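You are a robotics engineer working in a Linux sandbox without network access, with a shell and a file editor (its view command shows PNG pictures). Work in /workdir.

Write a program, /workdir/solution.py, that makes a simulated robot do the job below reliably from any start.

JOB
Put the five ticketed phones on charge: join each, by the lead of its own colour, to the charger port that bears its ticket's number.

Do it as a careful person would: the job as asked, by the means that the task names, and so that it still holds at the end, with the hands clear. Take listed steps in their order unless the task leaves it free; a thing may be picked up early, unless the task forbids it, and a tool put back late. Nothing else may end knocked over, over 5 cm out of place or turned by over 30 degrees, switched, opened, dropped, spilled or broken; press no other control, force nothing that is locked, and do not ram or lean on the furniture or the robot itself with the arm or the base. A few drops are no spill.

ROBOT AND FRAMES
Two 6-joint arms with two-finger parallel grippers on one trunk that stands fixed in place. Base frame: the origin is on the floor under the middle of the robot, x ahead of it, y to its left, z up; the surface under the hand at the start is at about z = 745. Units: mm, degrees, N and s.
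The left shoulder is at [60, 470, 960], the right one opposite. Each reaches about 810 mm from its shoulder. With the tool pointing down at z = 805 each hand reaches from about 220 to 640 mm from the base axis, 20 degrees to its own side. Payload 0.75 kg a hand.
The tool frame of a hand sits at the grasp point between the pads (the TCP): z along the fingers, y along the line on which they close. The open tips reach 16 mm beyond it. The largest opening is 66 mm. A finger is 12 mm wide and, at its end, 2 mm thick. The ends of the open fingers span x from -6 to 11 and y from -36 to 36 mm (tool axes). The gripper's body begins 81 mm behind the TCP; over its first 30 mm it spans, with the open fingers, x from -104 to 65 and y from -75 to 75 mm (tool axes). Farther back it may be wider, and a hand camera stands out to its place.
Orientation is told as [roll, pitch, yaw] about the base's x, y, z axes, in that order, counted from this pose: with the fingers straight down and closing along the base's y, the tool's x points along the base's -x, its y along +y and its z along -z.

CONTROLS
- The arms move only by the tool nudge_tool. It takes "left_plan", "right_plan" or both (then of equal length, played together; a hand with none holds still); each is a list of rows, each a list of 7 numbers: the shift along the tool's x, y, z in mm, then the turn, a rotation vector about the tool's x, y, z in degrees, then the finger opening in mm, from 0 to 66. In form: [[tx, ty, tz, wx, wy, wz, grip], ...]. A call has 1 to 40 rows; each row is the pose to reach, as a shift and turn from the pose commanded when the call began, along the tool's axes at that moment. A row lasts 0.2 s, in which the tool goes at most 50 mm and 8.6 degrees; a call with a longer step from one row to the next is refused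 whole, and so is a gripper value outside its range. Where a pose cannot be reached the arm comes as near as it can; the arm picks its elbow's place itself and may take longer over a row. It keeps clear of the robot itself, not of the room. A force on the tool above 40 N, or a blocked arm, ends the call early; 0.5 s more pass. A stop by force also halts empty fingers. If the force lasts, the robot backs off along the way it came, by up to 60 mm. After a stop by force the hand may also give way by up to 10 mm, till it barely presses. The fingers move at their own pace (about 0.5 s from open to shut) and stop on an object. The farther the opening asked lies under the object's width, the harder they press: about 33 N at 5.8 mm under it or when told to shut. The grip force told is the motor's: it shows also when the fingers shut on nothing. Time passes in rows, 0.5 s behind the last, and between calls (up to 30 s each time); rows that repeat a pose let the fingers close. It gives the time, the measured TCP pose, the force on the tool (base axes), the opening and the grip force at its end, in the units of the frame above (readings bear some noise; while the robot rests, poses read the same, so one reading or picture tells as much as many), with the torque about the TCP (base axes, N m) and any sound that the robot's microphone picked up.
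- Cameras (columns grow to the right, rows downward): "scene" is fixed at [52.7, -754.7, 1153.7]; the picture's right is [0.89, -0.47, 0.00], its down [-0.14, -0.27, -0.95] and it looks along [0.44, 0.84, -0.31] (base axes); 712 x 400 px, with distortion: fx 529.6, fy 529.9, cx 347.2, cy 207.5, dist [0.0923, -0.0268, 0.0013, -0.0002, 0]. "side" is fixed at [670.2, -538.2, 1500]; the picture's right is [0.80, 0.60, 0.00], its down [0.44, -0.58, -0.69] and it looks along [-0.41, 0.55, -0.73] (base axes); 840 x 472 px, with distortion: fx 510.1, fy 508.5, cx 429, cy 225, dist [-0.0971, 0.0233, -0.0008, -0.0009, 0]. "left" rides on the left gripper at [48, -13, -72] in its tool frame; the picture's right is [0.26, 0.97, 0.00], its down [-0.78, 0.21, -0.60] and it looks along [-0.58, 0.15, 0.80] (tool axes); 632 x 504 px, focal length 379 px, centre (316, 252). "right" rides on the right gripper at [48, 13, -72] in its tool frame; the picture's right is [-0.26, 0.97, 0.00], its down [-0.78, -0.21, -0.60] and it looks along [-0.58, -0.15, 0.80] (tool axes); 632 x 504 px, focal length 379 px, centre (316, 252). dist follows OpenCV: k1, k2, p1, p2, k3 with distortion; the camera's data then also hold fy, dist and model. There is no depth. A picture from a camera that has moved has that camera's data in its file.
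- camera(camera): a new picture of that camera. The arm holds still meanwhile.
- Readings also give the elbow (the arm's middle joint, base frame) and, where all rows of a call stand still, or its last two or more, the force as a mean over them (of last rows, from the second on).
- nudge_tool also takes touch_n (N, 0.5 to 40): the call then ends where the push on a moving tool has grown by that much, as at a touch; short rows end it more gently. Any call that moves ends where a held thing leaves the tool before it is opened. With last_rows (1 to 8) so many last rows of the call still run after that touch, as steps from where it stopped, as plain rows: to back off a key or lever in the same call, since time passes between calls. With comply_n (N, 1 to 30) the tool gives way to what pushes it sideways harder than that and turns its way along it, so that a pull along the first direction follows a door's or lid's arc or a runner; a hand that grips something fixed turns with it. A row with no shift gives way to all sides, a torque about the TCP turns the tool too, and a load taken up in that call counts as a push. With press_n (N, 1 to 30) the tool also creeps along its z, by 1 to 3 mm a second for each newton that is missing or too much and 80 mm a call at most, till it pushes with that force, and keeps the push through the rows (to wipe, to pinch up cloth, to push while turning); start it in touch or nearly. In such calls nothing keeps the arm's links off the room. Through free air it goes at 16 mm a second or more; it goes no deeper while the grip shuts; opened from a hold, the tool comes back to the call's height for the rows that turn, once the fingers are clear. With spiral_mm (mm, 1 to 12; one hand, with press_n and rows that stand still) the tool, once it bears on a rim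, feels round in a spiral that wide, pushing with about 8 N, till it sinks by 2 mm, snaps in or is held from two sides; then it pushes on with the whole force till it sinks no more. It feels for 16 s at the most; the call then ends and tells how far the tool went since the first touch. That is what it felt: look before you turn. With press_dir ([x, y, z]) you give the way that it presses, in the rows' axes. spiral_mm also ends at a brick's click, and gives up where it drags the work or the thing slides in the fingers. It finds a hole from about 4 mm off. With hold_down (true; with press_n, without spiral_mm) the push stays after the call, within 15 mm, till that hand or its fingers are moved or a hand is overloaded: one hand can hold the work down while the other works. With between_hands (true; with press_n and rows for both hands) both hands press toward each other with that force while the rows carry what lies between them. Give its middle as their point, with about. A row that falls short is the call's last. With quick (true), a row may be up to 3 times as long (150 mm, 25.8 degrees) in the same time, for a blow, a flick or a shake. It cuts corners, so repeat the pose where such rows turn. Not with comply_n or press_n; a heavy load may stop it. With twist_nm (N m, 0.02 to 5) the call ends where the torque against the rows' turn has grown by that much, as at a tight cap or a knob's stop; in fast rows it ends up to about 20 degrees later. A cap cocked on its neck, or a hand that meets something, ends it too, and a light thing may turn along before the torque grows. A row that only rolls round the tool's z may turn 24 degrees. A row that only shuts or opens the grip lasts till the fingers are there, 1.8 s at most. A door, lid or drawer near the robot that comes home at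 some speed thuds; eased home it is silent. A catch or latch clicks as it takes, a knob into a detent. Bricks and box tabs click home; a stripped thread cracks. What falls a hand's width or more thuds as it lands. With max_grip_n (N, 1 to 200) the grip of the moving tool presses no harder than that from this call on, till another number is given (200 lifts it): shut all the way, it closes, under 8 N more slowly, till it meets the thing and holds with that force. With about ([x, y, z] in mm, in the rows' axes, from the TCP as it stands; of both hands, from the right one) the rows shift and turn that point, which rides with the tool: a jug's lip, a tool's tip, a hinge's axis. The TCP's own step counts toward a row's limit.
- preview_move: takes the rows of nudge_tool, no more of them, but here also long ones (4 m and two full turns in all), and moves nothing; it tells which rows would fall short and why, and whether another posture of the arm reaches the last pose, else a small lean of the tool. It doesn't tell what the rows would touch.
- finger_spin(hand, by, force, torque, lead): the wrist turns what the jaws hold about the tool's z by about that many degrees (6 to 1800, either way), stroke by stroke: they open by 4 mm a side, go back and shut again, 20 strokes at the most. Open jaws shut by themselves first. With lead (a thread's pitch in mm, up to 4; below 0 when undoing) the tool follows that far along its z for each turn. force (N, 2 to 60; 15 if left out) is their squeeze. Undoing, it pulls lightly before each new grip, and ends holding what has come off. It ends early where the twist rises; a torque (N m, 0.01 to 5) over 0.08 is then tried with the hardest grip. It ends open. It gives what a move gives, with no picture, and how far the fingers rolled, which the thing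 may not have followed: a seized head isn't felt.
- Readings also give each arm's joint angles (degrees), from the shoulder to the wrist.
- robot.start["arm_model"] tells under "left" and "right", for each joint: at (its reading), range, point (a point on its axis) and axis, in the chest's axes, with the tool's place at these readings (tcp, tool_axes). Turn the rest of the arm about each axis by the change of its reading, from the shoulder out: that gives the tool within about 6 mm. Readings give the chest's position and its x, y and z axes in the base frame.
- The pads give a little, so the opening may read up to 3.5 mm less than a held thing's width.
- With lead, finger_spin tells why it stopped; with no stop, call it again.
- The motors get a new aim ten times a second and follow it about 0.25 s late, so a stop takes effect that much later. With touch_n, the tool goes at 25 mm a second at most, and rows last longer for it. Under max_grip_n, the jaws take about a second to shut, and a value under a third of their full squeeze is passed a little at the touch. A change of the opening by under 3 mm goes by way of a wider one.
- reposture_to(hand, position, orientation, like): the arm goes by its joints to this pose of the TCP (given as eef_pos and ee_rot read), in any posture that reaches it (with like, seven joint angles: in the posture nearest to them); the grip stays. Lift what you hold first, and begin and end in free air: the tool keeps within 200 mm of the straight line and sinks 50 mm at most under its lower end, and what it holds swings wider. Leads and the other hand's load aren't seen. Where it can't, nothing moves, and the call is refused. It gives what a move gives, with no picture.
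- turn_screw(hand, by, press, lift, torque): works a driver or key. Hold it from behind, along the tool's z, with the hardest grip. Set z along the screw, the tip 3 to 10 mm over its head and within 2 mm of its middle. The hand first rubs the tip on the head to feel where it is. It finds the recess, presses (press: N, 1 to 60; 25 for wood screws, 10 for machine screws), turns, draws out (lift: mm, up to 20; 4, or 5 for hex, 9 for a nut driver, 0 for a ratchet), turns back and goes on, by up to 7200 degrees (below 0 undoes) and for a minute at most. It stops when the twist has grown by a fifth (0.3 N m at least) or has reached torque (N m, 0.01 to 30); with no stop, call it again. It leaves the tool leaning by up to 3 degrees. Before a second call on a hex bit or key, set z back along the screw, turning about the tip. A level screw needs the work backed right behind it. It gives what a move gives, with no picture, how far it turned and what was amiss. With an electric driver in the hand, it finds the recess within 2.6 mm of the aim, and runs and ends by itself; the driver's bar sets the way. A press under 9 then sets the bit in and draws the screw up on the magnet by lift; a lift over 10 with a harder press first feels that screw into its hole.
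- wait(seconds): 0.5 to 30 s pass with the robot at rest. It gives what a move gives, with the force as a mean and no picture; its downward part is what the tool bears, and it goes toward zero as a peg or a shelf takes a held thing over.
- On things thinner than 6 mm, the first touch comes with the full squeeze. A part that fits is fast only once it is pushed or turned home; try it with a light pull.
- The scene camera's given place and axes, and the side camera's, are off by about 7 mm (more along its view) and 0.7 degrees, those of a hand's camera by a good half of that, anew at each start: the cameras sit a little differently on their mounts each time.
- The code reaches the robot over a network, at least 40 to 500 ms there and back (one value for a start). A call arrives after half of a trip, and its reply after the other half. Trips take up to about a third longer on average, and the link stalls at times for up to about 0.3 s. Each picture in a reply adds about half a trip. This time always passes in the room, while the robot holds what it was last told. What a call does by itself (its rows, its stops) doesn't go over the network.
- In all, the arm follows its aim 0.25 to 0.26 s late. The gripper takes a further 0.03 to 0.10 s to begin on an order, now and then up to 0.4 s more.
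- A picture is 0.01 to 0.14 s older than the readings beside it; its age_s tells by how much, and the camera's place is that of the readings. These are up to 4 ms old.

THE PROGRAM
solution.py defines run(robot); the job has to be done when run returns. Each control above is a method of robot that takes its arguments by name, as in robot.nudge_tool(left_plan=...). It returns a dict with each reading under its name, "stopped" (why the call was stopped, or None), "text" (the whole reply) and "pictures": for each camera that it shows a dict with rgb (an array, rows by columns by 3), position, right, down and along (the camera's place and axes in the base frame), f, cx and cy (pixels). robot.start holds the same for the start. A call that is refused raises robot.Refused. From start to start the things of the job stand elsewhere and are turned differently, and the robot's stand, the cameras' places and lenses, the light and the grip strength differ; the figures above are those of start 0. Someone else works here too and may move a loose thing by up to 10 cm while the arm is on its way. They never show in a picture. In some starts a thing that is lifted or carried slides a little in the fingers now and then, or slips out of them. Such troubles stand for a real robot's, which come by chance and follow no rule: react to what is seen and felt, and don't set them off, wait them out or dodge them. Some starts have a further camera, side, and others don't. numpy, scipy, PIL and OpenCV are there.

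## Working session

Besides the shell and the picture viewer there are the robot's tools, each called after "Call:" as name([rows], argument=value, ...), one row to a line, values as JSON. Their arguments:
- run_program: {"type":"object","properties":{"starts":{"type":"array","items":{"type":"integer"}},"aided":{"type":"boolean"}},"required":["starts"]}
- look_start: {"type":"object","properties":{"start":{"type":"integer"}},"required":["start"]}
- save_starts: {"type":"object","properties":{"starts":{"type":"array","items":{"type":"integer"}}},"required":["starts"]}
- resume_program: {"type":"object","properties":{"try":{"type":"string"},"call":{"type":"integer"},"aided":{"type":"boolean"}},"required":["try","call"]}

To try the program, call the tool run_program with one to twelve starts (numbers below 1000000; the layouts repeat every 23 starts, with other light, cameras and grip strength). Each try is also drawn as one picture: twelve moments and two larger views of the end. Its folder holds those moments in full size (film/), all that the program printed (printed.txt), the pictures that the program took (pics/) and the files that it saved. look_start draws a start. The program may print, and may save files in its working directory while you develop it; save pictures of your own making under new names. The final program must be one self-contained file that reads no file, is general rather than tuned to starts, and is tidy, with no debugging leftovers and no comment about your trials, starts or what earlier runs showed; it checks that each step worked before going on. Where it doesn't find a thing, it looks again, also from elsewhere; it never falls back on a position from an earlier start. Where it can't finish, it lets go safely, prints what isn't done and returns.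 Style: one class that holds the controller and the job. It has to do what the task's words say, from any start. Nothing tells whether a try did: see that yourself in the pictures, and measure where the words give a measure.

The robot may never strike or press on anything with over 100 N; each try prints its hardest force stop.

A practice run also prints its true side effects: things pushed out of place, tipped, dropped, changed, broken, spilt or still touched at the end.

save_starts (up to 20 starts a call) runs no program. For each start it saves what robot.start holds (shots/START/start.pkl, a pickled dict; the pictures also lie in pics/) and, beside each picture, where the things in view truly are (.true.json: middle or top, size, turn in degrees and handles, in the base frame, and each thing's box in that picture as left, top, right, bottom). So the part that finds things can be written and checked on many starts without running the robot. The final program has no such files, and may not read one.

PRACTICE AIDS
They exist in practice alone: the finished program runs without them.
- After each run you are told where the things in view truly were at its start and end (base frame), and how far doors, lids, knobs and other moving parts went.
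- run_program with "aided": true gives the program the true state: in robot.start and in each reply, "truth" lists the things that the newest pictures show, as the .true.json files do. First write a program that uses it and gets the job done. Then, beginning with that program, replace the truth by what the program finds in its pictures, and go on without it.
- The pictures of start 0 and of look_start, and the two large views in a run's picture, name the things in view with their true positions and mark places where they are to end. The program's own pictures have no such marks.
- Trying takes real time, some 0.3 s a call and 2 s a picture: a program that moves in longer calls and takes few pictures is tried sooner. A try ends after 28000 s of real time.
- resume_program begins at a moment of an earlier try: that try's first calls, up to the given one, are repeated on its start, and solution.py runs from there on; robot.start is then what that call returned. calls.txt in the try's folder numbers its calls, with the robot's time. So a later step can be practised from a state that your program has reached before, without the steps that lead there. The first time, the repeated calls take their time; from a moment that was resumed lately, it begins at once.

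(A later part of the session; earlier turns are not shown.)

View /workdir/tmp/m.png

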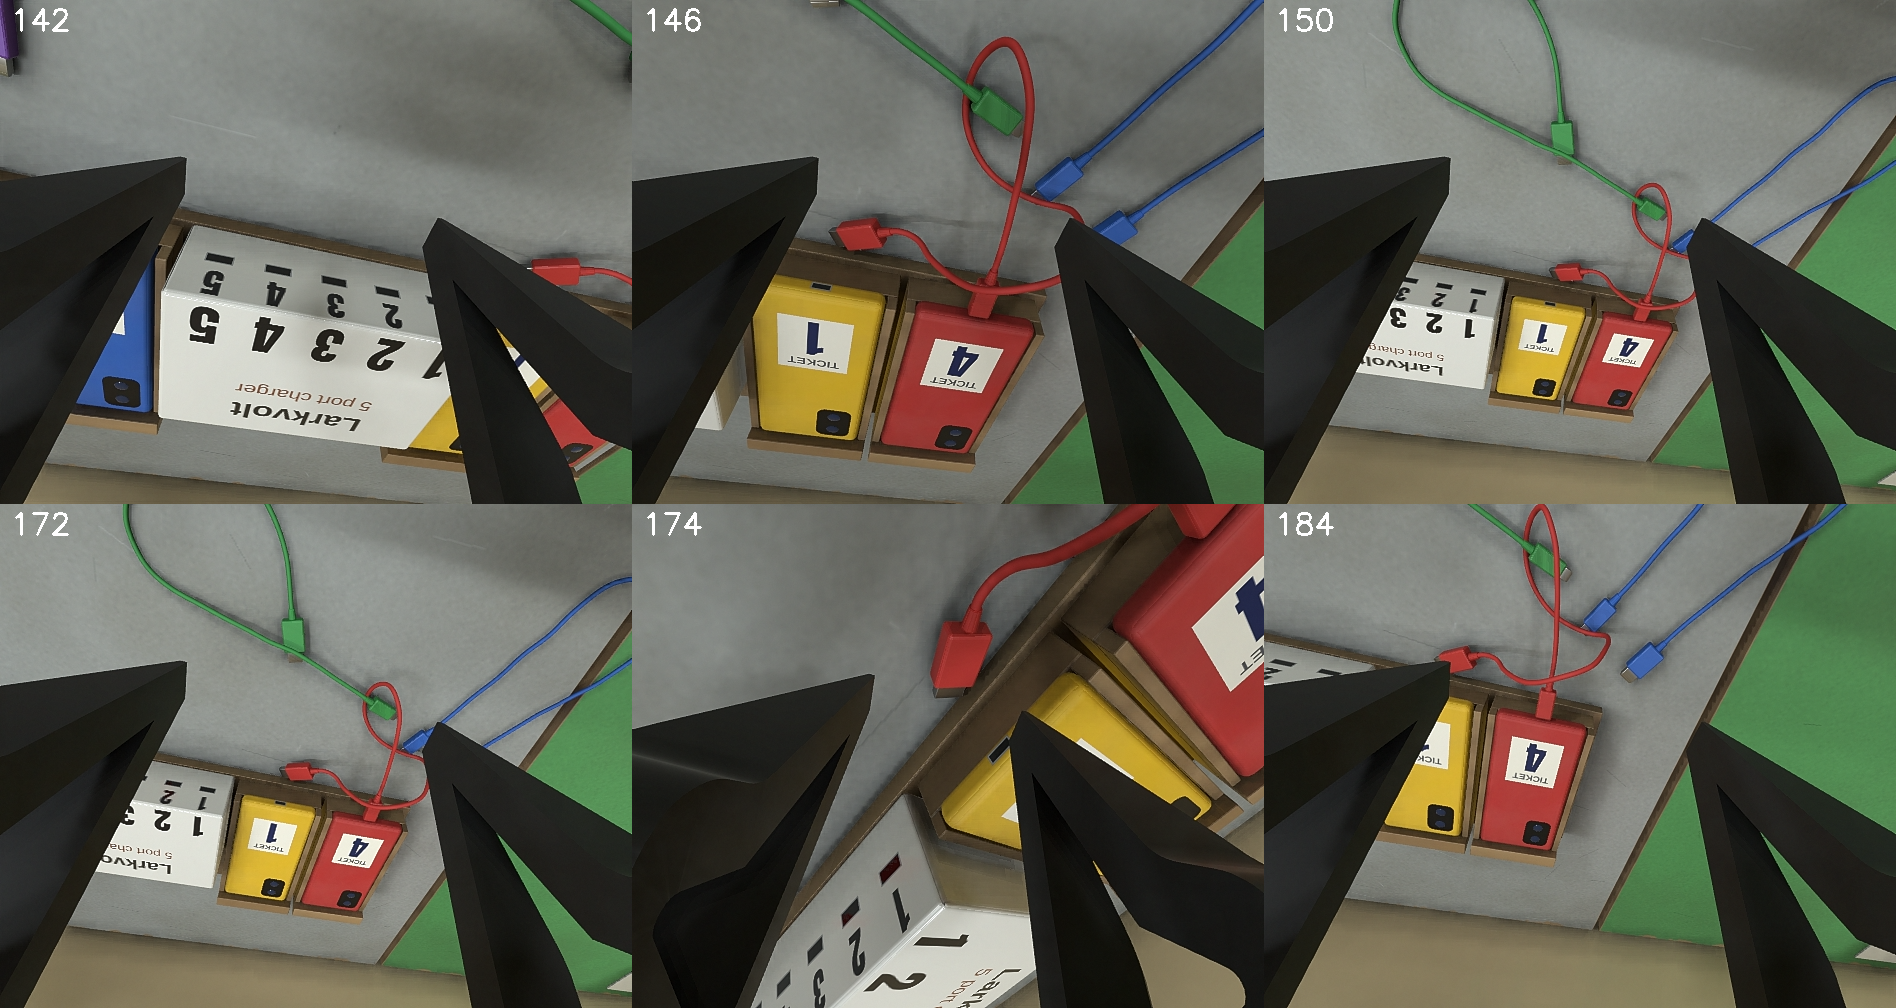

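```bash
cd /workdir && wc -l src/*.py dev.py xa.py && cat src/a_head.py src/b_arm.py
```

```text
   480 src/a_head.py
   281 src/b_arm.py
   156 src/c_sight.py
   255 src/d_things.py
   650 src/e_job.py
   125 dev.py
     6 xa.py
  1953 total
"""Joins each ticketed phone, by the lead of its colour, to the charger port of its number.

Lengths are in mm. Places are told in the rack's frame: its origin lies on the table under the
middle of the charger's front, x points into the ports, y to the left and z up. A plug's frame
lies where its nose leaves its body, with x along the nose. Poses are 4 x 4 matrices.
"""
import contextlib
import itertools
from types import SimpleNamespace

import cv2
import numpy as np
from scipy.optimize import linear_sum_assignment
from scipy.spatial.transform import Rotation

DEG = np.pi / 180

# The rack: five phone bays beside a charger with five ports.
BAYS = (-310, -220, -130, 130, 220)
PORTS = (-62, -31, 0, 31, 62)
HOLE_HEIGHT = 40.0
CHARGER = ((1, -80, 0), (108, 80, 67))
PHONE = (152, 78, 14)
TICKET = (41.4, 23.33, 21.22)  # how far behind its phone's front its middle lies, and half its length and width

# The plugs: the body's length, width and height, the nose's, the radius of the body's edges, and how far
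# (degrees) a hand may be canted sideways at their holes.
PLUGS = {
    "large": SimpleNamespace(body=(25.9, 16.7, 8.75), nose=(9.0, 12.0, 4.5), rounding=1.5, cant=25),
    "small": SimpleNamespace(body=(23.8, 12.2, 7.7), nose=(6.3, 8.3, 2.5), rounding=1.25, cant=40),
}
SLEEVE, CABLE = 3.3, 2.25  # radii
GRAZING = 0.12  # a face seen at a flatter angle mirrors the room and loses its colour

# The arms: the joints that move, how far each hangs off its command, and how much of it friction swallows.
JOINTS = [0, 1, 3, 4, 5, 6]
SAG = np.array([0.0, -1.35, -0.45, -0.2, 0.0, 0.1]) * DEG
FRICTION = np.array([0.32, 0.83, 0.44, 0, 0, 0]) * DEG
STIFFNESS = np.array([130, 265, 200, 70, 90, 10]) * 1000.0  # N mm per radian
SMALLEST_STEP, MOST_ROWS = 0.02 * DEG, 40
FINGERTIP = np.array([[9.3, 0, 16.4], [-0.4, 0, 16.4]])
TIPS = np.array([4, 0, 16])
FINGER_HULL = np.r_[FINGERTIP, FINGERTIP + (0, 2, 0), [[22.7, 30.5, -50], [-28.2, 7.6, -60]]]
GRIPPER_BODY = np.array(list(itertools.product((-104, 65), (-75, 75), (-81, -111))))
WRIST = np.array([0, 0, -200, 1.0])  # in the tool's frame
REACH, LOWEST_WRIST = 588.0, 62.0  # how far the wrist gets from the shoulder, and how near it may come to the table
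PAD_GIVE = 0.7
ELBOW, WRIST_BEND, LEAST_BEND = 2, 4, 25 * DEG  # two of the joints, and how far the elbow stays bent
# How far the joints keep from their limits: in a plan, in a plan to plug in, and on the way.
AMPLE, SCANT, BARE = 3 * DEG, 1.5 * DEG, 0.3 * DEG

# What is estimated for each arm, and how far each part may lie off at first.
OFFSETS, MOUNT, RACK, SLACK = slice(0, 6), slice(6, 12), slice(12, 16), slice(16, 22)
WORKPLACE = (525, 80, 745, 0)  # the rack is sought round this place and heading in the base frame
SLACK_SPREAD = np.array([0.25 * DEG] * 3 + [0.8] * 3)
FIRST_SPREAD = np.r_[[2.5 * DEG] * 6, [0.3 * DEG] * 3, [3.5] * 3, 25, 90, 5, 1.5 * DEG, SLACK_SPREAD]

# Picture channels in which edges are sought, and the classes of a picture's pixels.
LOW, HIGH, WARMTH, CHROMA, TINT = range(5)
DARK, GREY, WOOD, PAINT, OTHER = range(5)
DIMNESS = 0.2  # added to a pixel's brightness before its chroma is divided by it, so that grain is not taken for colour

# The map of the table has one cell per mm; a cell holds the number of a lead or one of these.
MAP_CORNER, MAP_SHAPE = np.array([-430, -470]), (428, 940)
SEAM, FREE, UNSEEN = 5, 6, 7  # a seam is where the colours of two leads run together
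LAYERS = (4, 11, 18, 26, 34, 42, 50)  # the heights at which plugs are sought

FIRST_LIFT, TRAVEL_HEIGHT, NEAR_LOOK, WIDE_LOOK = 45.0, 105.0, 125.0, 230.0
OVER_CABLES = 57.0  # no cable hangs as high as this
ROOM = (-225, -35)  # the strip of the table, between the robot and the rack, in which the hands work freely
SLACK_SPAN = 330.0  # the two ends of a lead may lie this far apart without one dragging the other
LOOSE_END = 70.0  # a plug that is held by its cable farther back than this does not follow the hand
MEETING = (380, 0, 890)  # where, in the base frame, a plug goes from hand to hand
FRONT_LEAN, REAR_LEAN = 12, -33  # how a hand leans (degrees) that holds a plug by its front, and by its rear
TURNS_IN_A_ROW = 8  # how often a plug is tried before the next
MOST_TURNS, PATIENCE = 150, 5000.0  # the tries and the seconds for all of them

# How a hand may stand over what it grips: its lean and cant (degrees), whether it is turned round, and what that costs.
REAR_STANCES = ((REAR_LEAN, 0, False, 0), (-25, 0, False, 0.2), (-18, 0, False, 0.5))
FRONT_STANCES, CABLE_STANCES = ((FRONT_LEAN, 0, False, 0),), ((-25, 0, False, 1.1),)
UPRIGHT_STANCES = tuple((0, cant, reverse, 0.6 + reverse + abs(cant) / 6)
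                        for cant in (0, -20, 20) for reverse in (False, True))

# How a plug may have shifted in the fingers: pitch (degrees), along and up.
HELD_GUESSES = ((0, 0, 0), (0, -5, 0), (0, 5, 0), (0, 0, -4), (-15, 0, 0), (15, 0, 0), (0, 0, 4),
                (-35, 0, 0), (35, 0, 0), (-15, -6, -4), (15, -6, -4))

# Where a nose is tried in turn, to the left of its hole's middle and above it.
FEELING = ((0, 0), (0, 0), (0, -0.8), (0, 0.8), (0.8, 0), (-0.8, 0))
ENTERED = 2.8  # a nose that has got this deep is in its hole
ASTRAY = 5.5  # and one that is this far beside its hole, or beyond its end, is not
PUSH_FEELING, PUSH_HOME = 9.0, 24.0  # newtons


def frame(turn=(0, 0, 0), shift=(0, 0, 0)):
    """The pose of a rotation vector (radians) and a shift."""
    pose = np.eye(4)
    pose[:3, :3] = cv2.Rodrigues(np.array(turn, float))[0]
    pose[:3, 3] = shift
    return pose


def twist(pose):
    """A pose's rotation vector and shift, in one row."""
    return np.r_[Rotation.from_matrix(pose[:3, :3]).as_rotvec(), pose[:3, 3]]


def nudged(pose, change):
    return pose @ frame(change[:3], change[3:])


def shifted(pose, shift):
    return frame(shift=shift) @ pose


def raised(pose):
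    return shifted(pose, (0, 0, max(0, TRAVEL_HEIGHT - pose[2, 3])))


def inverse(pose):
    return np.linalg.inv(pose)


def carry(pose, points):
    return np.asarray(points, float) @ pose[:3, :3].T + pose[:3, 3]


def hand_pose(place, roll=0.0, pitch=0.0, yaw=0.0):
    """A tool pose, with the angles (degrees) counted from the fingers pointing straight down."""
    pose = frame(shift=place)
    pose[:3, :3] = Rotation.from_euler("xyz", [roll, pitch, yaw], degrees=True).as_matrix() * [-1, 1, -1]
    return pose


def heading(pose):
    return np.arctan2(pose[1, 0], pose[0, 0])


def angles_of(pose):
    return Rotation.from_matrix(pose[:3, :3]).as_euler("xyz", degrees=True)


def level(pose):
    return frame((0, 0, heading(pose)), pose[:3, 3])


def level_poses(x, y, yaw):
    """Poses on the table, from arrays of their places and headings (degrees)."""
    poses = np.tile(np.eye(4), (len(x), 1, 1))
    poses[:, :3, :3], poses[:, :2, 3] = Rotation.from_euler("z", yaw[:, None], degrees=True).as_matrix(), np.c_[x, y]
    return poses


def unit(vectors):
    return vectors / (np.linalg.norm(vectors, axis=-1, keepdims=True) + 1e-9)


def grid(*axes):
    return np.array(list(itertools.product(*axes)), float)


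def project(view, camera, points):
    local = (points - camera[:3, 3]) @ camera[:3, :3]
    return local[..., :2] / np.maximum(local[..., 2:], 1.0) * view.focal + view.centre


def sample(image, pixels, outside=0):
    """The image's values at a two-dimensional array of pixels."""
    way = cv2.INTER_NEAREST if image.dtype == np.uint8 else cv2.INTER_LINEAR
    return cv2.remap(image, np.clip(pixels, -9, 9999).astype(np.float32), None, way, borderValue=outside)


def corners(ends, width, height):
    """The corners of a box that lies along the x axis."""
    return np.array(list(itertools.product(ends, (-width / 2, width / 2), (-height / 2, height / 2))))


def fill(image, view, camera, points, value):
    """Paints the pixels that the hull of some points takes up."""
    if ((points - camera[:3, 3]) @ camera[:3, 2]).min() > 15:
        cv2.fillConvexPoly(image, cv2.convexHull(np.int32(np.round(project(view, camera, points)))), value)
    return image


def blocked(eye, points, low, high):
    """Which points a box hides from the eye."""
    rays = points - eye
    rays[np.abs(rays) < 1e-6] = 1e-6
    near, far = (np.array(low) - eye) / rays, (np.array(high) - eye) / rays
    enter, leave = np.minimum(near, far).max(1), np.maximum(near, far).min(1)
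    return (enter < leave) & (enter < 0.999) & (leave > 0)


def slope(function, at, steps):
    """A function's value and its derivatives."""
    value = function(at)
    return value, np.array([(function(at + step) - value) / step.sum() for step in np.diag(steps)]).T


def edges_of(segments):
    """Points along straight edges.

    A segment is: its two ends, the side on which the channel's value is higher, the normal of the
    face that must be in sight, the channel, the number of points and the radius of its rounding.
    """
    rows = []
    for start, end, higher, face, channel, count, radius in segments:
        start, span = np.array(start, float), np.subtract(end, start)
        rows += [(start + span * (k + 0.5) / count, unit(span), higher, face, channel, radius) for k in range(count)]
    names = ("point", "tangent", "higher", "face", "channel", "radius")
    return SimpleNamespace(**{name: np.array(column) for name, column in zip(names, zip(*rows))})


def rack_edges(eye, taken):
    """The rack's sharp edges as seen from the eye, without the holes in which a plug sits."""
    front, up, segments = (-1, 0, 0), (0, 0, 1), []

    def rectangle(middle, first, second, face, sign, channel, counts):
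        middle, first, second = np.array([middle, first, second], float)
        for (along, across), count in zip(((first, second), (second, first)), counts):
            for side in (middle - across, middle + across):
                higher = sign * unit(side - middle)
                segments.append((side - 0.7 * along, side + 0.7 * along, higher, face, channel, count, 0))

    def closely(y):
        return (8, 6) if np.linalg.norm(eye - (0, y, HOLE_HEIGHT)) < 160 else (4, 2)

    for y in set(PORTS) - taken:
        rectangle((0, y, HOLE_HEIGHT), (0, 6.74, 0), (0, 0, 2.94), front, 1, LOW, closely(y))
    for y in set(BAYS) - taken:
        rectangle((0, y, HOLE_HEIGHT), (0, 4.64, 0), (0, 0, 1.64), front, 1, HIGH, closely(y))
    for y in BAYS:
        rectangle((TICKET[0], y, 47), (0, TICKET[2], 0), (TICKET[1], 0, 0), up, -1, LOW, (5, 5))
    for y, side in itertools.product(BAYS, (-1, 1)):
        segments.append(((4.16, y + side * 10, 36.97), (4.16, y + side * 30, 36.97), (1, 0, 1), front, CHROMA, 4, 2.9))
        if y + side * 90 in BAYS:
            gap = y + side * 42.32
            segments.append(((4.54, gap, 17), (4.54, gap, 31), (0, -side, 0), front, HIGH, 3, 0))
    for side in (-1, 1):
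        if eye[1] * side < 78:
            y = side * 79.93
            segments.append(((3.2, y, 19), (3.2, y, 45), (0, -side, 0), front, LOW, 5, 3.1))
            segments.append(((10, y, 66.85), (100, y, 66.85), (0, -side, 0), up, LOW, 6, 3.1))
    segments.append(((3.06, -76, 15.7), (3.06, 76, 15.7), (1, 0, 1), front, LOW, 16, 3.1))
    segments.append(((106.9, -76, 66.85), (106.9, 76, 66.85), (-1, 0, -1), up, LOW, 8, 3.1))
    segments.append(((0.67, -350, 0.48), (0.67, 260, 0.48), (1, 0, 1), front, WARMTH, 60, 0))
    edges = edges_of(segments)
    edges.shown = (np.sum(unit(eye - edges.point) * edges.face, 1) > 0.15) & ~blocked(eye, edges.point, *CHARGER)
    return edges


def rack_patches():
    """Points on the rack's faces, and the class of colour that each shows."""
    patches = []
    for y in BAYS:
        patches += [(x, y + side, 47, PAINT) for x in (8, 75, 95) for side in (-25, 0, 25)]
        patches += [(x, y + side, 47, PAINT) for x in (22, 40, 58) for side in (-29, 29)]
        patches += [(x, y + side, 47, GREY) for x in (22, 40, 58) for side in (-17, 17)]
        for z, kind in ((40, PAINT), (27, WOOD), (15, WOOD)):
            patches += [(0, y + side, z, kind) for side in (-25, -12, 12, 25)]
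    for y in np.linspace(-77, 77, 11):
        patches += [(1, y, 18, GREY), (1, y, 29, GREY), (100, y, 68, GREY), (45, y, 68, GREY)]
    for y in PORTS:
        patches += [(0, y + side, 40, DARK if abs(side) < 5 else GREY) for side in (-11, -4, 0, 4, 11)]
    for y in np.linspace(-340, 250, 40):
        patches += [(-1, y, 5, WOOD), (-7, y, 0, GREY)]
    patches = np.array(patches)
    return patches[:, :3], patches[:, 3].astype(int)


def phone_pose(bay, drawn, tipped):
    """The pose of the middle of a phone's front, drawn so far out of its bay: level, or tipped onto the table."""
    bed = HOLE_HEIGHT - PHONE[2] / 2
    tilt = np.arcsin(bed / drawn) if tipped else 0
    return frame((0, -tilt, 0), (0, bay, bed)) @ frame(shift=(-drawn, 0, PHONE[2] / 2))


def phone_stencil():
    """Points on a phone's back, in pairs across its outline and its ticket's: first those that show its colour."""
    pairs = []
    for way, part, side in itertools.product((0.5, 1.5, 3, 6), np.linspace(-0.8, 0.8, 5), (-1, 1)):
        middle, length, width = TICKET
        pairs.append([(middle + side * (length + out), part * width) for out in (way, -way)])
        pairs.append([(middle + part * length, side * (width + out)) for out in (way, -way)])
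        if way > 1:
            pairs.append([(PHONE[0] * (1 + part) / 2, side * (PHONE[1] / 2 - out)) for out in (way, -way)])
        if way > 1 and side > 0:
            pairs.append([(PHONE[0] - out, part * PHONE[1] / 2) for out in (way, -way)])
    return np.insert(np.transpose(pairs, (1, 0, 2)), 2, PHONE[2] / 2, 2)


def finger_edges(width):
    """The outline of the open fingers, in the tool's frame."""
    segments = []
    for side in (-1, 1):
        for start, end, higher, count in (((7.8, 0.03, 16.49), (1.2, -0.1, 16.2), (0, -1, 0.3), 8),
                                          ((-2.72, 0.54, 10), (-17.28, 4.59, -30), (-1, -1, 0), 16),
                                          ((10.15, 3.89, 12), (15.05, 14.35, -12.3), (1, 0.3, 0.8), 16)):
            start, end = np.add([start, end], (0, width / 2, 0)) * (1, side, 1)
            segments.append((start, end, np.multiply(higher, (1, side, 1)), (0, 0, 0), HIGH, count, 0))
    edges = edges_of(segments)
    edges.shown = np.ones(len(edges.point), bool)
    return edges


def plug_edges(eye, size, in_hand=None, opening=0):
    """The outline of a plug's coloured body as seen from the eye, in the plug's frame."""
    length, nose = size.body[0], np.array(size.nose)
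    middle, half = np.array([-length / 2, 0, 0]), np.array(size.body) / 2 - size.rounding
    segments = []
    for along, first, second in ((0, 1, 2), (1, 2, 0), (2, 0, 1)):
        span = np.eye(3)[along] * half[along]
        for signs in itertools.product((-1, 1), repeat=2):
< truncated lines 323-482 >
... width, leant sideways (degrees), with its lower finger kept off the table."""
    return frame((cant * DEG, 0, 0), (0, 0, abs(np.sin(cant * DEG)) * max(width / 2 - 4, 0))) @ grip


def finger_points(opening):
    """Points along the edges of both fingers, in the tool's frame."""
    edges = np.linspace(FINGER_HULL[:4], FINGER_HULL[[4, 5, 4, 5]], 8).reshape(-1, 3) + (0, opening / 2, 0)
    return np.r_[edges, edges * (1, -1, 1)]


class ChargingJob:
    """The controller of both arms, their sight, and the job."""

    def __init__(self, robot):
        self.robot = robot
        self.arms = [self.new_arm("left", 1), self.new_arm("right", -1)]
        self.random = np.random.default_rng(0)
        self.leads, self.plugs, self.views = [], [], []
        self.time, self.snapped, self.popped = 0.0, False, False
        self.troubles = (RuntimeError, ValueError, IndexError, cv2.error, robot.Refused)
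        self.table = np.full(MAP_SHAPE, UNSEEN, np.uint8)

    # ------------------------------------------------------------------ the arms

    def new_arm(self, name, side):
        start = self.robot.start
        model, chest = start["arm_model"][name], frame(shift=start["chest position"])
        chest[:3, :3] = Rotation.from_matrix(np.transpose(start["chest axes"])).as_matrix()
        home = frame(shift=model["tcp"])
        home[:3, :3] = Rotation.from_matrix(np.transpose(model["tool_axes"])).as_matrix()
        state = np.zeros(len(FIRST_SPREAD))
        state[RACK] = WORKPLACE
        arm = SimpleNamespace(
            name=name, side=side, home=chest @ home, rest=np.array(model["at"])[JOINTS] * DEG,
            axes=unit(np.array(model["axis"])[JOINTS]) @ chest[:3, :3].T,
            pivots=carry(chest, np.array(model["point"])[JOINTS]), limits=np.array(model["range"])[JOINTS].T * DEG,
            state=state, covariance=np.diag(FIRST_SPREAD ** 2), friction=FRICTION, white=None, held=None, grip=66.0,
            parked=False, located=False)
        arm.limits[0, ELBOW] = LEAST_BEND
        arm.mount = inverse(arm.home) @ self.camera_reading(start["pictures"][name])
        arm.joints = arm.last_seen = arm.rest
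        self.take_readings(arm, start)
        arm.command = arm.joints + self.softness(arm, arm.joints)[0]
        return arm

    @staticmethod
    def camera_reading(picture):
        pose = frame(shift=picture["position"])
        pose[:3, :3] = Rotation.from_matrix(np.transpose([picture[k] for k in ("right", "down", "along")])).as_matrix()
        return pose

    @staticmethod
    def forward(arm, joints):
        """The tool's pose in the base frame, and how it turns and shifts with each joint."""
        pose, axes, pivots = np.eye(4), [], []
        for axis, pivot, angle in zip(arm.axes, arm.pivots, joints - arm.rest):
            axes.append(pose[:3, :3] @ axis)
            pivots.append(carry(pose, pivot))
            turn = frame(axis * angle)
            turn[:3, 3] = pivot - turn[:3, :3] @ pivot
            pose = pose @ turn
        pose = pose @ arm.home
        return pose, np.c_[axes, np.cross(axes, pose[:3, 3] - pivots)].T

    def backward(self, arm, goal, joints):
        """The joint angles near the given ones that put the tool at a pose in the base frame, and the miss."""
        weights = np.array([200, 200, 200, 1, 1, 1])
        for _ in range(40):
            pose, jacobian = self.forward(arm, joints)
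            miss = np.r_[twist(goal @ inverse(pose))[:3], goal[:3, 3] - pose[:3, 3]] * weights
            if np.abs(miss).max() < 0.01:
                break
            jacobian = jacobian * weights[:, None]
            step = np.linalg.solve(jacobian.T @ jacobian + 20 * np.eye(6), jacobian.T @ miss)
            joints = joints + step / max(1, np.abs(step).max() / 0.3)
        return joints, np.linalg.norm(miss)

    def take_readings(self, arm, reply):
        reading = hand_pose(reply[arm.name + "_eef_pos"], *reply[arm.name + "_ee_rot"])
        arm.joints = self.backward(arm, reading, np.array(reply[arm.name + "_joint angles"])[JOINTS] * DEG)[0]
        arm.width = reply[arm.name + "_gripper_width"]
        arm.force = np.array(reply[arm.name + "_wrist_force"])

    @staticmethod
    def rack(state):
        """The rack's pose in the base frame."""
        return frame((0, 0, state[RACK][3]), state[RACK][:3])

    def tool(self, arm, state=None):
        """Where the tool truly is."""
        state = arm.state if state is None else state
        return nudged(inverse(self.rack(state)) @ self.forward(arm, arm.joints + state[OFFSETS])[0], state[SLACK])

    def mount(self, arm, state=None):
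        """Where the camera truly sits on the tool."""
        return nudged(arm.mount, (arm.state if state is None else state)[MOUNT])

    def camera(self, arm, state=None):
        return self.tool(arm, state) @ self.mount(arm, state)

    def joints_for(self, arm, pose, near, margin):
        """The joint readings at which the tool truly has a pose, or None if it is out of reach."""
        offsets = arm.state[OFFSETS]
        goal = self.rack(arm.state) @ pose @ inverse(nudged(np.eye(4), arm.state[SLACK]))
        joints, miss = self.backward(arm, goal, near + offsets)
        joints = joints - offsets
        inside = np.all((joints > arm.limits[0] + margin) & (joints < arm.limits[1] - margin))
        return joints if miss < 0.5 and inside else None

    def route(self, arm, goals, stride, margin=BARE, leeway=40, start=None):
        """Joint readings along straight lines through the goals, or None if they leave the arm's reach.

        Where a line lies just out of reach, it is drawn in toward the shoulder, by the leeway at the most.
        """
        here, joints = start or (self.tool(arm), arm.joints)
        path, shoulder = [], carry(inverse(self.rack(arm.state)), arm.pivots[1])
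        for goal in goals:
            change = twist(inverse(here) @ goal)
            count = int(max(np.linalg.norm(change[3:]) / stride, np.linalg.norm(change[:3]) / (6 * DEG))) + 1
            for part in np.arange(1, count + 1) / count:
                pose = nudged(here, change * part)
                inward = unit((shoulder - (pose @ WRIST)[:3]) * (1, 1, 0))
                tries = (self.joints_for(arm, shifted(pose, inward * way), joints, margin)
                         for way in range(0, leeway + 1, 2))
                joints = next((each for each in tries if each is not None), None)
                if joints is None or (pose @ WRIST)[2] < LOWEST_WRIST:
                    return None
                path.append(joints)
            here = goal
        return path

    def softness(self, arm, joints):
        """The sag and the friction of each joint; the shoulder's grow with the arm's reach."""
        wrist, load = self.forward(arm, joints)[0] @ WRIST, np.ones(6)
        load[1] = np.hypot(*(wrist[:2] - arm.pivots[1][:2])) / 500
        return SAG * load, arm.friction * load

    def move(self, arm, *goals, stride=30.0, grip=None):
        """Takes the tool along straight lines through the goals."""
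        path = self.route(arm, goals, stride)
        if path is None:
            raise RuntimeError(f"the {arm.name} hand cannot reach that far")
        if grip is not None:
            arm.grip = float(grip)
        self.glide(arm, path)

    def glide(self, arm, path):
        """Runs through joint readings, and eases to a halt."""
        path = [arm.joints, *path]
        while np.abs(path[-1] - path[-2])[:3].max() > 0.5 * DEG:
            path.insert(-1, 0.45 * path[-2] + 0.55 * path[-1])
        for piece in np.array_split(path[1:], len(path) // 30 + 1):
            self.follow(arm, piece)

    def follow(self, arm, path):
        """Runs through joint readings; each joint is sent beyond its aim by what its friction swallows."""
        before = reached = arm.joints
        play = arm.command - before - self.softness(arm, before)[0]
        commands, way, run = [arm.command], np.zeros(6), np.zeros(6)
        for aim in path:
            step = np.where(np.abs(aim - reached) > SMALLEST_STEP, aim - reached, 0)
            run = np.where(step * way < 0, 0, run) + np.abs(step)
            reached, way = reached + step, np.where(step != 0, np.sign(step), way)
            sag, friction = self.softness(arm, aim)
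            beyond = np.maximum(friction - 0.08 * DEG, way * play) * (FRICTION > 0)
            commands.append(np.where(way != 0, reached + sag + way * beyond, arm.command))
        self.send(arm, commands[1:])
        sag, friction = self.softness(arm, arm.joints)
        went = arm.joints - before
        play = np.clip(commands[-1] - arm.joints - sag, -friction - 0.4 * DEG, friction + 0.4 * DEG)
        sliding = (run > 0.5 * DEG) | (went * way > 0.1 * DEG)
        arm.command = arm.joints + sag + np.where(sliding & (FRICTION > 0), way * friction, play)

    def send(self, arm, commands):
        """Sends the motors through a list of aims, as rows of shifts and turns."""
        poses = [self.forward(arm, arm.command)[0]]
        for command in (*commands, commands[-1]):
            change = twist(inverse(poses[-1]) @ self.forward(arm, command)[0])
            count = int(max(np.linalg.norm(change[3:]) / 49, np.linalg.norm(change[:3]) / (8.4 * DEG))) + 1
            poses += [nudged(poses[-1], change * part) for part in np.arange(1, count + 1) / count]
        for first in range(0, len(poses) - 1, MOST_ROWS):
            rows = [twist(inverse(poses[first]) @ pose) for pose in poses[first + 1:][:MOST_ROWS]]
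            self.nudge(arm, [[*row[3:].tolist(), *(row[:3] / DEG).tolist(), arm.grip] for row in rows])
        arm.command = commands[-1]

    def leverage(self, arm, point):
        """Where a point that rides with the tool is, and how it shifts with each joint."""
        at, shift = slope(lambda state: carry(self.tool(arm, state), point), arm.state, FIRST_SPREAD * 1e-3)
        return at, shift[:, OFFSETS]

    def trim(self, arm, point, place):
        """A small step of the three large joints that takes a point, which rides with the tool, to a place.

        A joint that turns back and overshoots has less friction than was thought.
        """
        at, shift = self.leverage(arm, point)
        step = np.r_[np.linalg.solve(shift[:, :3], place - at), 0, 0, 0]
        aim = arm.joints + step / max(1, np.abs(step).max() / (3 * DEG))
        play = arm.command - arm.joints - self.softness(arm, arm.joints)[0]
        self.follow(arm, [aim])
        overshoot = (arm.joints - aim) * np.sign(step) * (step * play < 0) * (np.abs(step) > SMALLEST_STEP)
        arm.friction = np.clip(arm.friction - 0.12 * overshoot, 0.6 * FRICTION, 1.15 * FRICTION)

    def settle(self, arm, goal, tolerance):
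        """Trims the fingertips to their place in a pose; gives how far they stay above it.

        The tolerance tells how far they may lie off: along, across, above and below.
        """
        place = carry(goal, TIPS)
        for count in range(4):
            along, across, up = (carry(self.tool(arm), TIPS) - place) @ level(goal)[:3, :3]
            there = np.all(np.less((abs(along), abs(across), up, -up), tolerance))
            if there or count == 3 or (count and arm.force[2] > 6):
                break
            self.trim(arm, TIPS, place + (0, 0, up if -tolerance[3] < up < 0 else 0))
        if max(abs(along), abs(across)) > 7:
            raise RuntimeError(f"the {arm.name} hand did not get to its place")
        return up

    def nudge(self, arm, rows):
        reply = self.robot.nudge_tool(**{arm.name + "_plan": rows})
        for each in self.arms:
            self.take_readings(each, reply)
        self.listen(reply)
        self.time = reply["time"]
        if reply["stopped"]:
            arm.command = arm.joints + self.softness(arm, arm.joints)[0]
            raise RuntimeError(f"the {arm.name} hand was stopped: {reply['stopped']}")

    def listen(self, reply):
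        self.snapped |= "snap" in reply["text"]
        self.popped |= "pop" in reply["text"]

    def set_grip(self, arm, width):
        arm.grip = float(width)
        self.nudge(arm, [[0, 0, 0, 0, 0, 0, arm.grip]] * 2)

    # ------------------------------------------------------------------ getting about

    def other(self, arm):
        return self.arms[arm is self.arms[0]]

    def from_base(self, arm, place, **angles):
        return hand_pose(np.subtract(place, arm.state[RACK][:3]), **angles)

    def ready_pose(self, arm):
        return self.from_base(arm, (360, 220 * arm.side, 900))

    def spare_reach(self, arm, poses):
        """About how much farther the arm could stretch than it has to for some poses."""
        wrists = (self.rack(arm.state) @ poses @ WRIST)[..., :3]
        return REACH - np.linalg.norm(wrists - arm.pivots[1], axis=-1)

    def ease(self, arm, pose, margin=AMPLE):
        """How far (degrees) the wrist stays from lying straight on its way down to a pose; 0 if out of reach."""
        if self.spare_reach(arm, pose) < -15:
            return 0
        ready = self.ready_pose(arm)
        path = self.route(arm, (raised(pose), pose), 60, margin, 0, (ready, self.joints_for(arm, ready, arm.rest, 0)))
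        return 0 if path is None else max(np.min(path, 0)[WRIST_BEND] / DEG, 0)

    def has_room(self, pose, opening):
        """Whether a hand at this pose stays clear of the rack and of the plugs in it."""
        x, y, z = carry(pose, np.r_[finger_points(opening), GRIPPER_BODY]).T
        hits = (x > -2) & (z < np.where(np.abs(y) < CHARGER[1][1] + 10, CHARGER[1][2], HOLE_HEIGHT + PHONE[2]) + 5)
        for plug in self.plugs:
            hits |= plug.seated & (x > -38) & (np.abs(y - plug.hole) < 14) & (z < HOLE_HEIGHT + 9)
        return not hits.any()

    def travel(self, arm, goal, grip=None):
        """Goes up, across and down to a pose, with the other hand out of the way."""
        self.park(self.other(arm))
        arm.parked = False
        here, there = raised(self.tool(arm)), raised(goal)
        halfway = hand_pose((here + there)[:3, 3] / 2, yaw=-30 * arm.side)
        for detour, bend in (([], 12), ([halfway], 8), ([], 5), ([halfway], 2), ([self.ready_pose(arm)], 0)):
            path = self.route(arm, (here, *detour, there, goal), 60)
            if path is not None and np.min(path, 0)[WRIST_BEND] > bend * DEG:
                break
        self.move(arm, here, *detour, there, goal, stride=20 if arm.held else 35, grip=grip)

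    def park(self, arm):
        """Lifts a hand and takes it aside by its joints, which works from any posture."""
        if not arm.parked:
            up = self.route(arm, [raised(self.tool(arm))], 40) or [arm.joints - (0, 10 * DEG, 0, 0, 0, 0)]
            aside = self.joints_for(arm, self.from_base(arm, (320, 370 * arm.side, 960)), arm.rest, 0)
            count = int(np.max(np.abs(aside - up[-1]) / DEG / (3, 3, 4, 5, 5, 5))) + 2
            self.glide(arm, [*up[:-1], *np.linspace(up[-1], aside, count)])
            arm.parked = True
```

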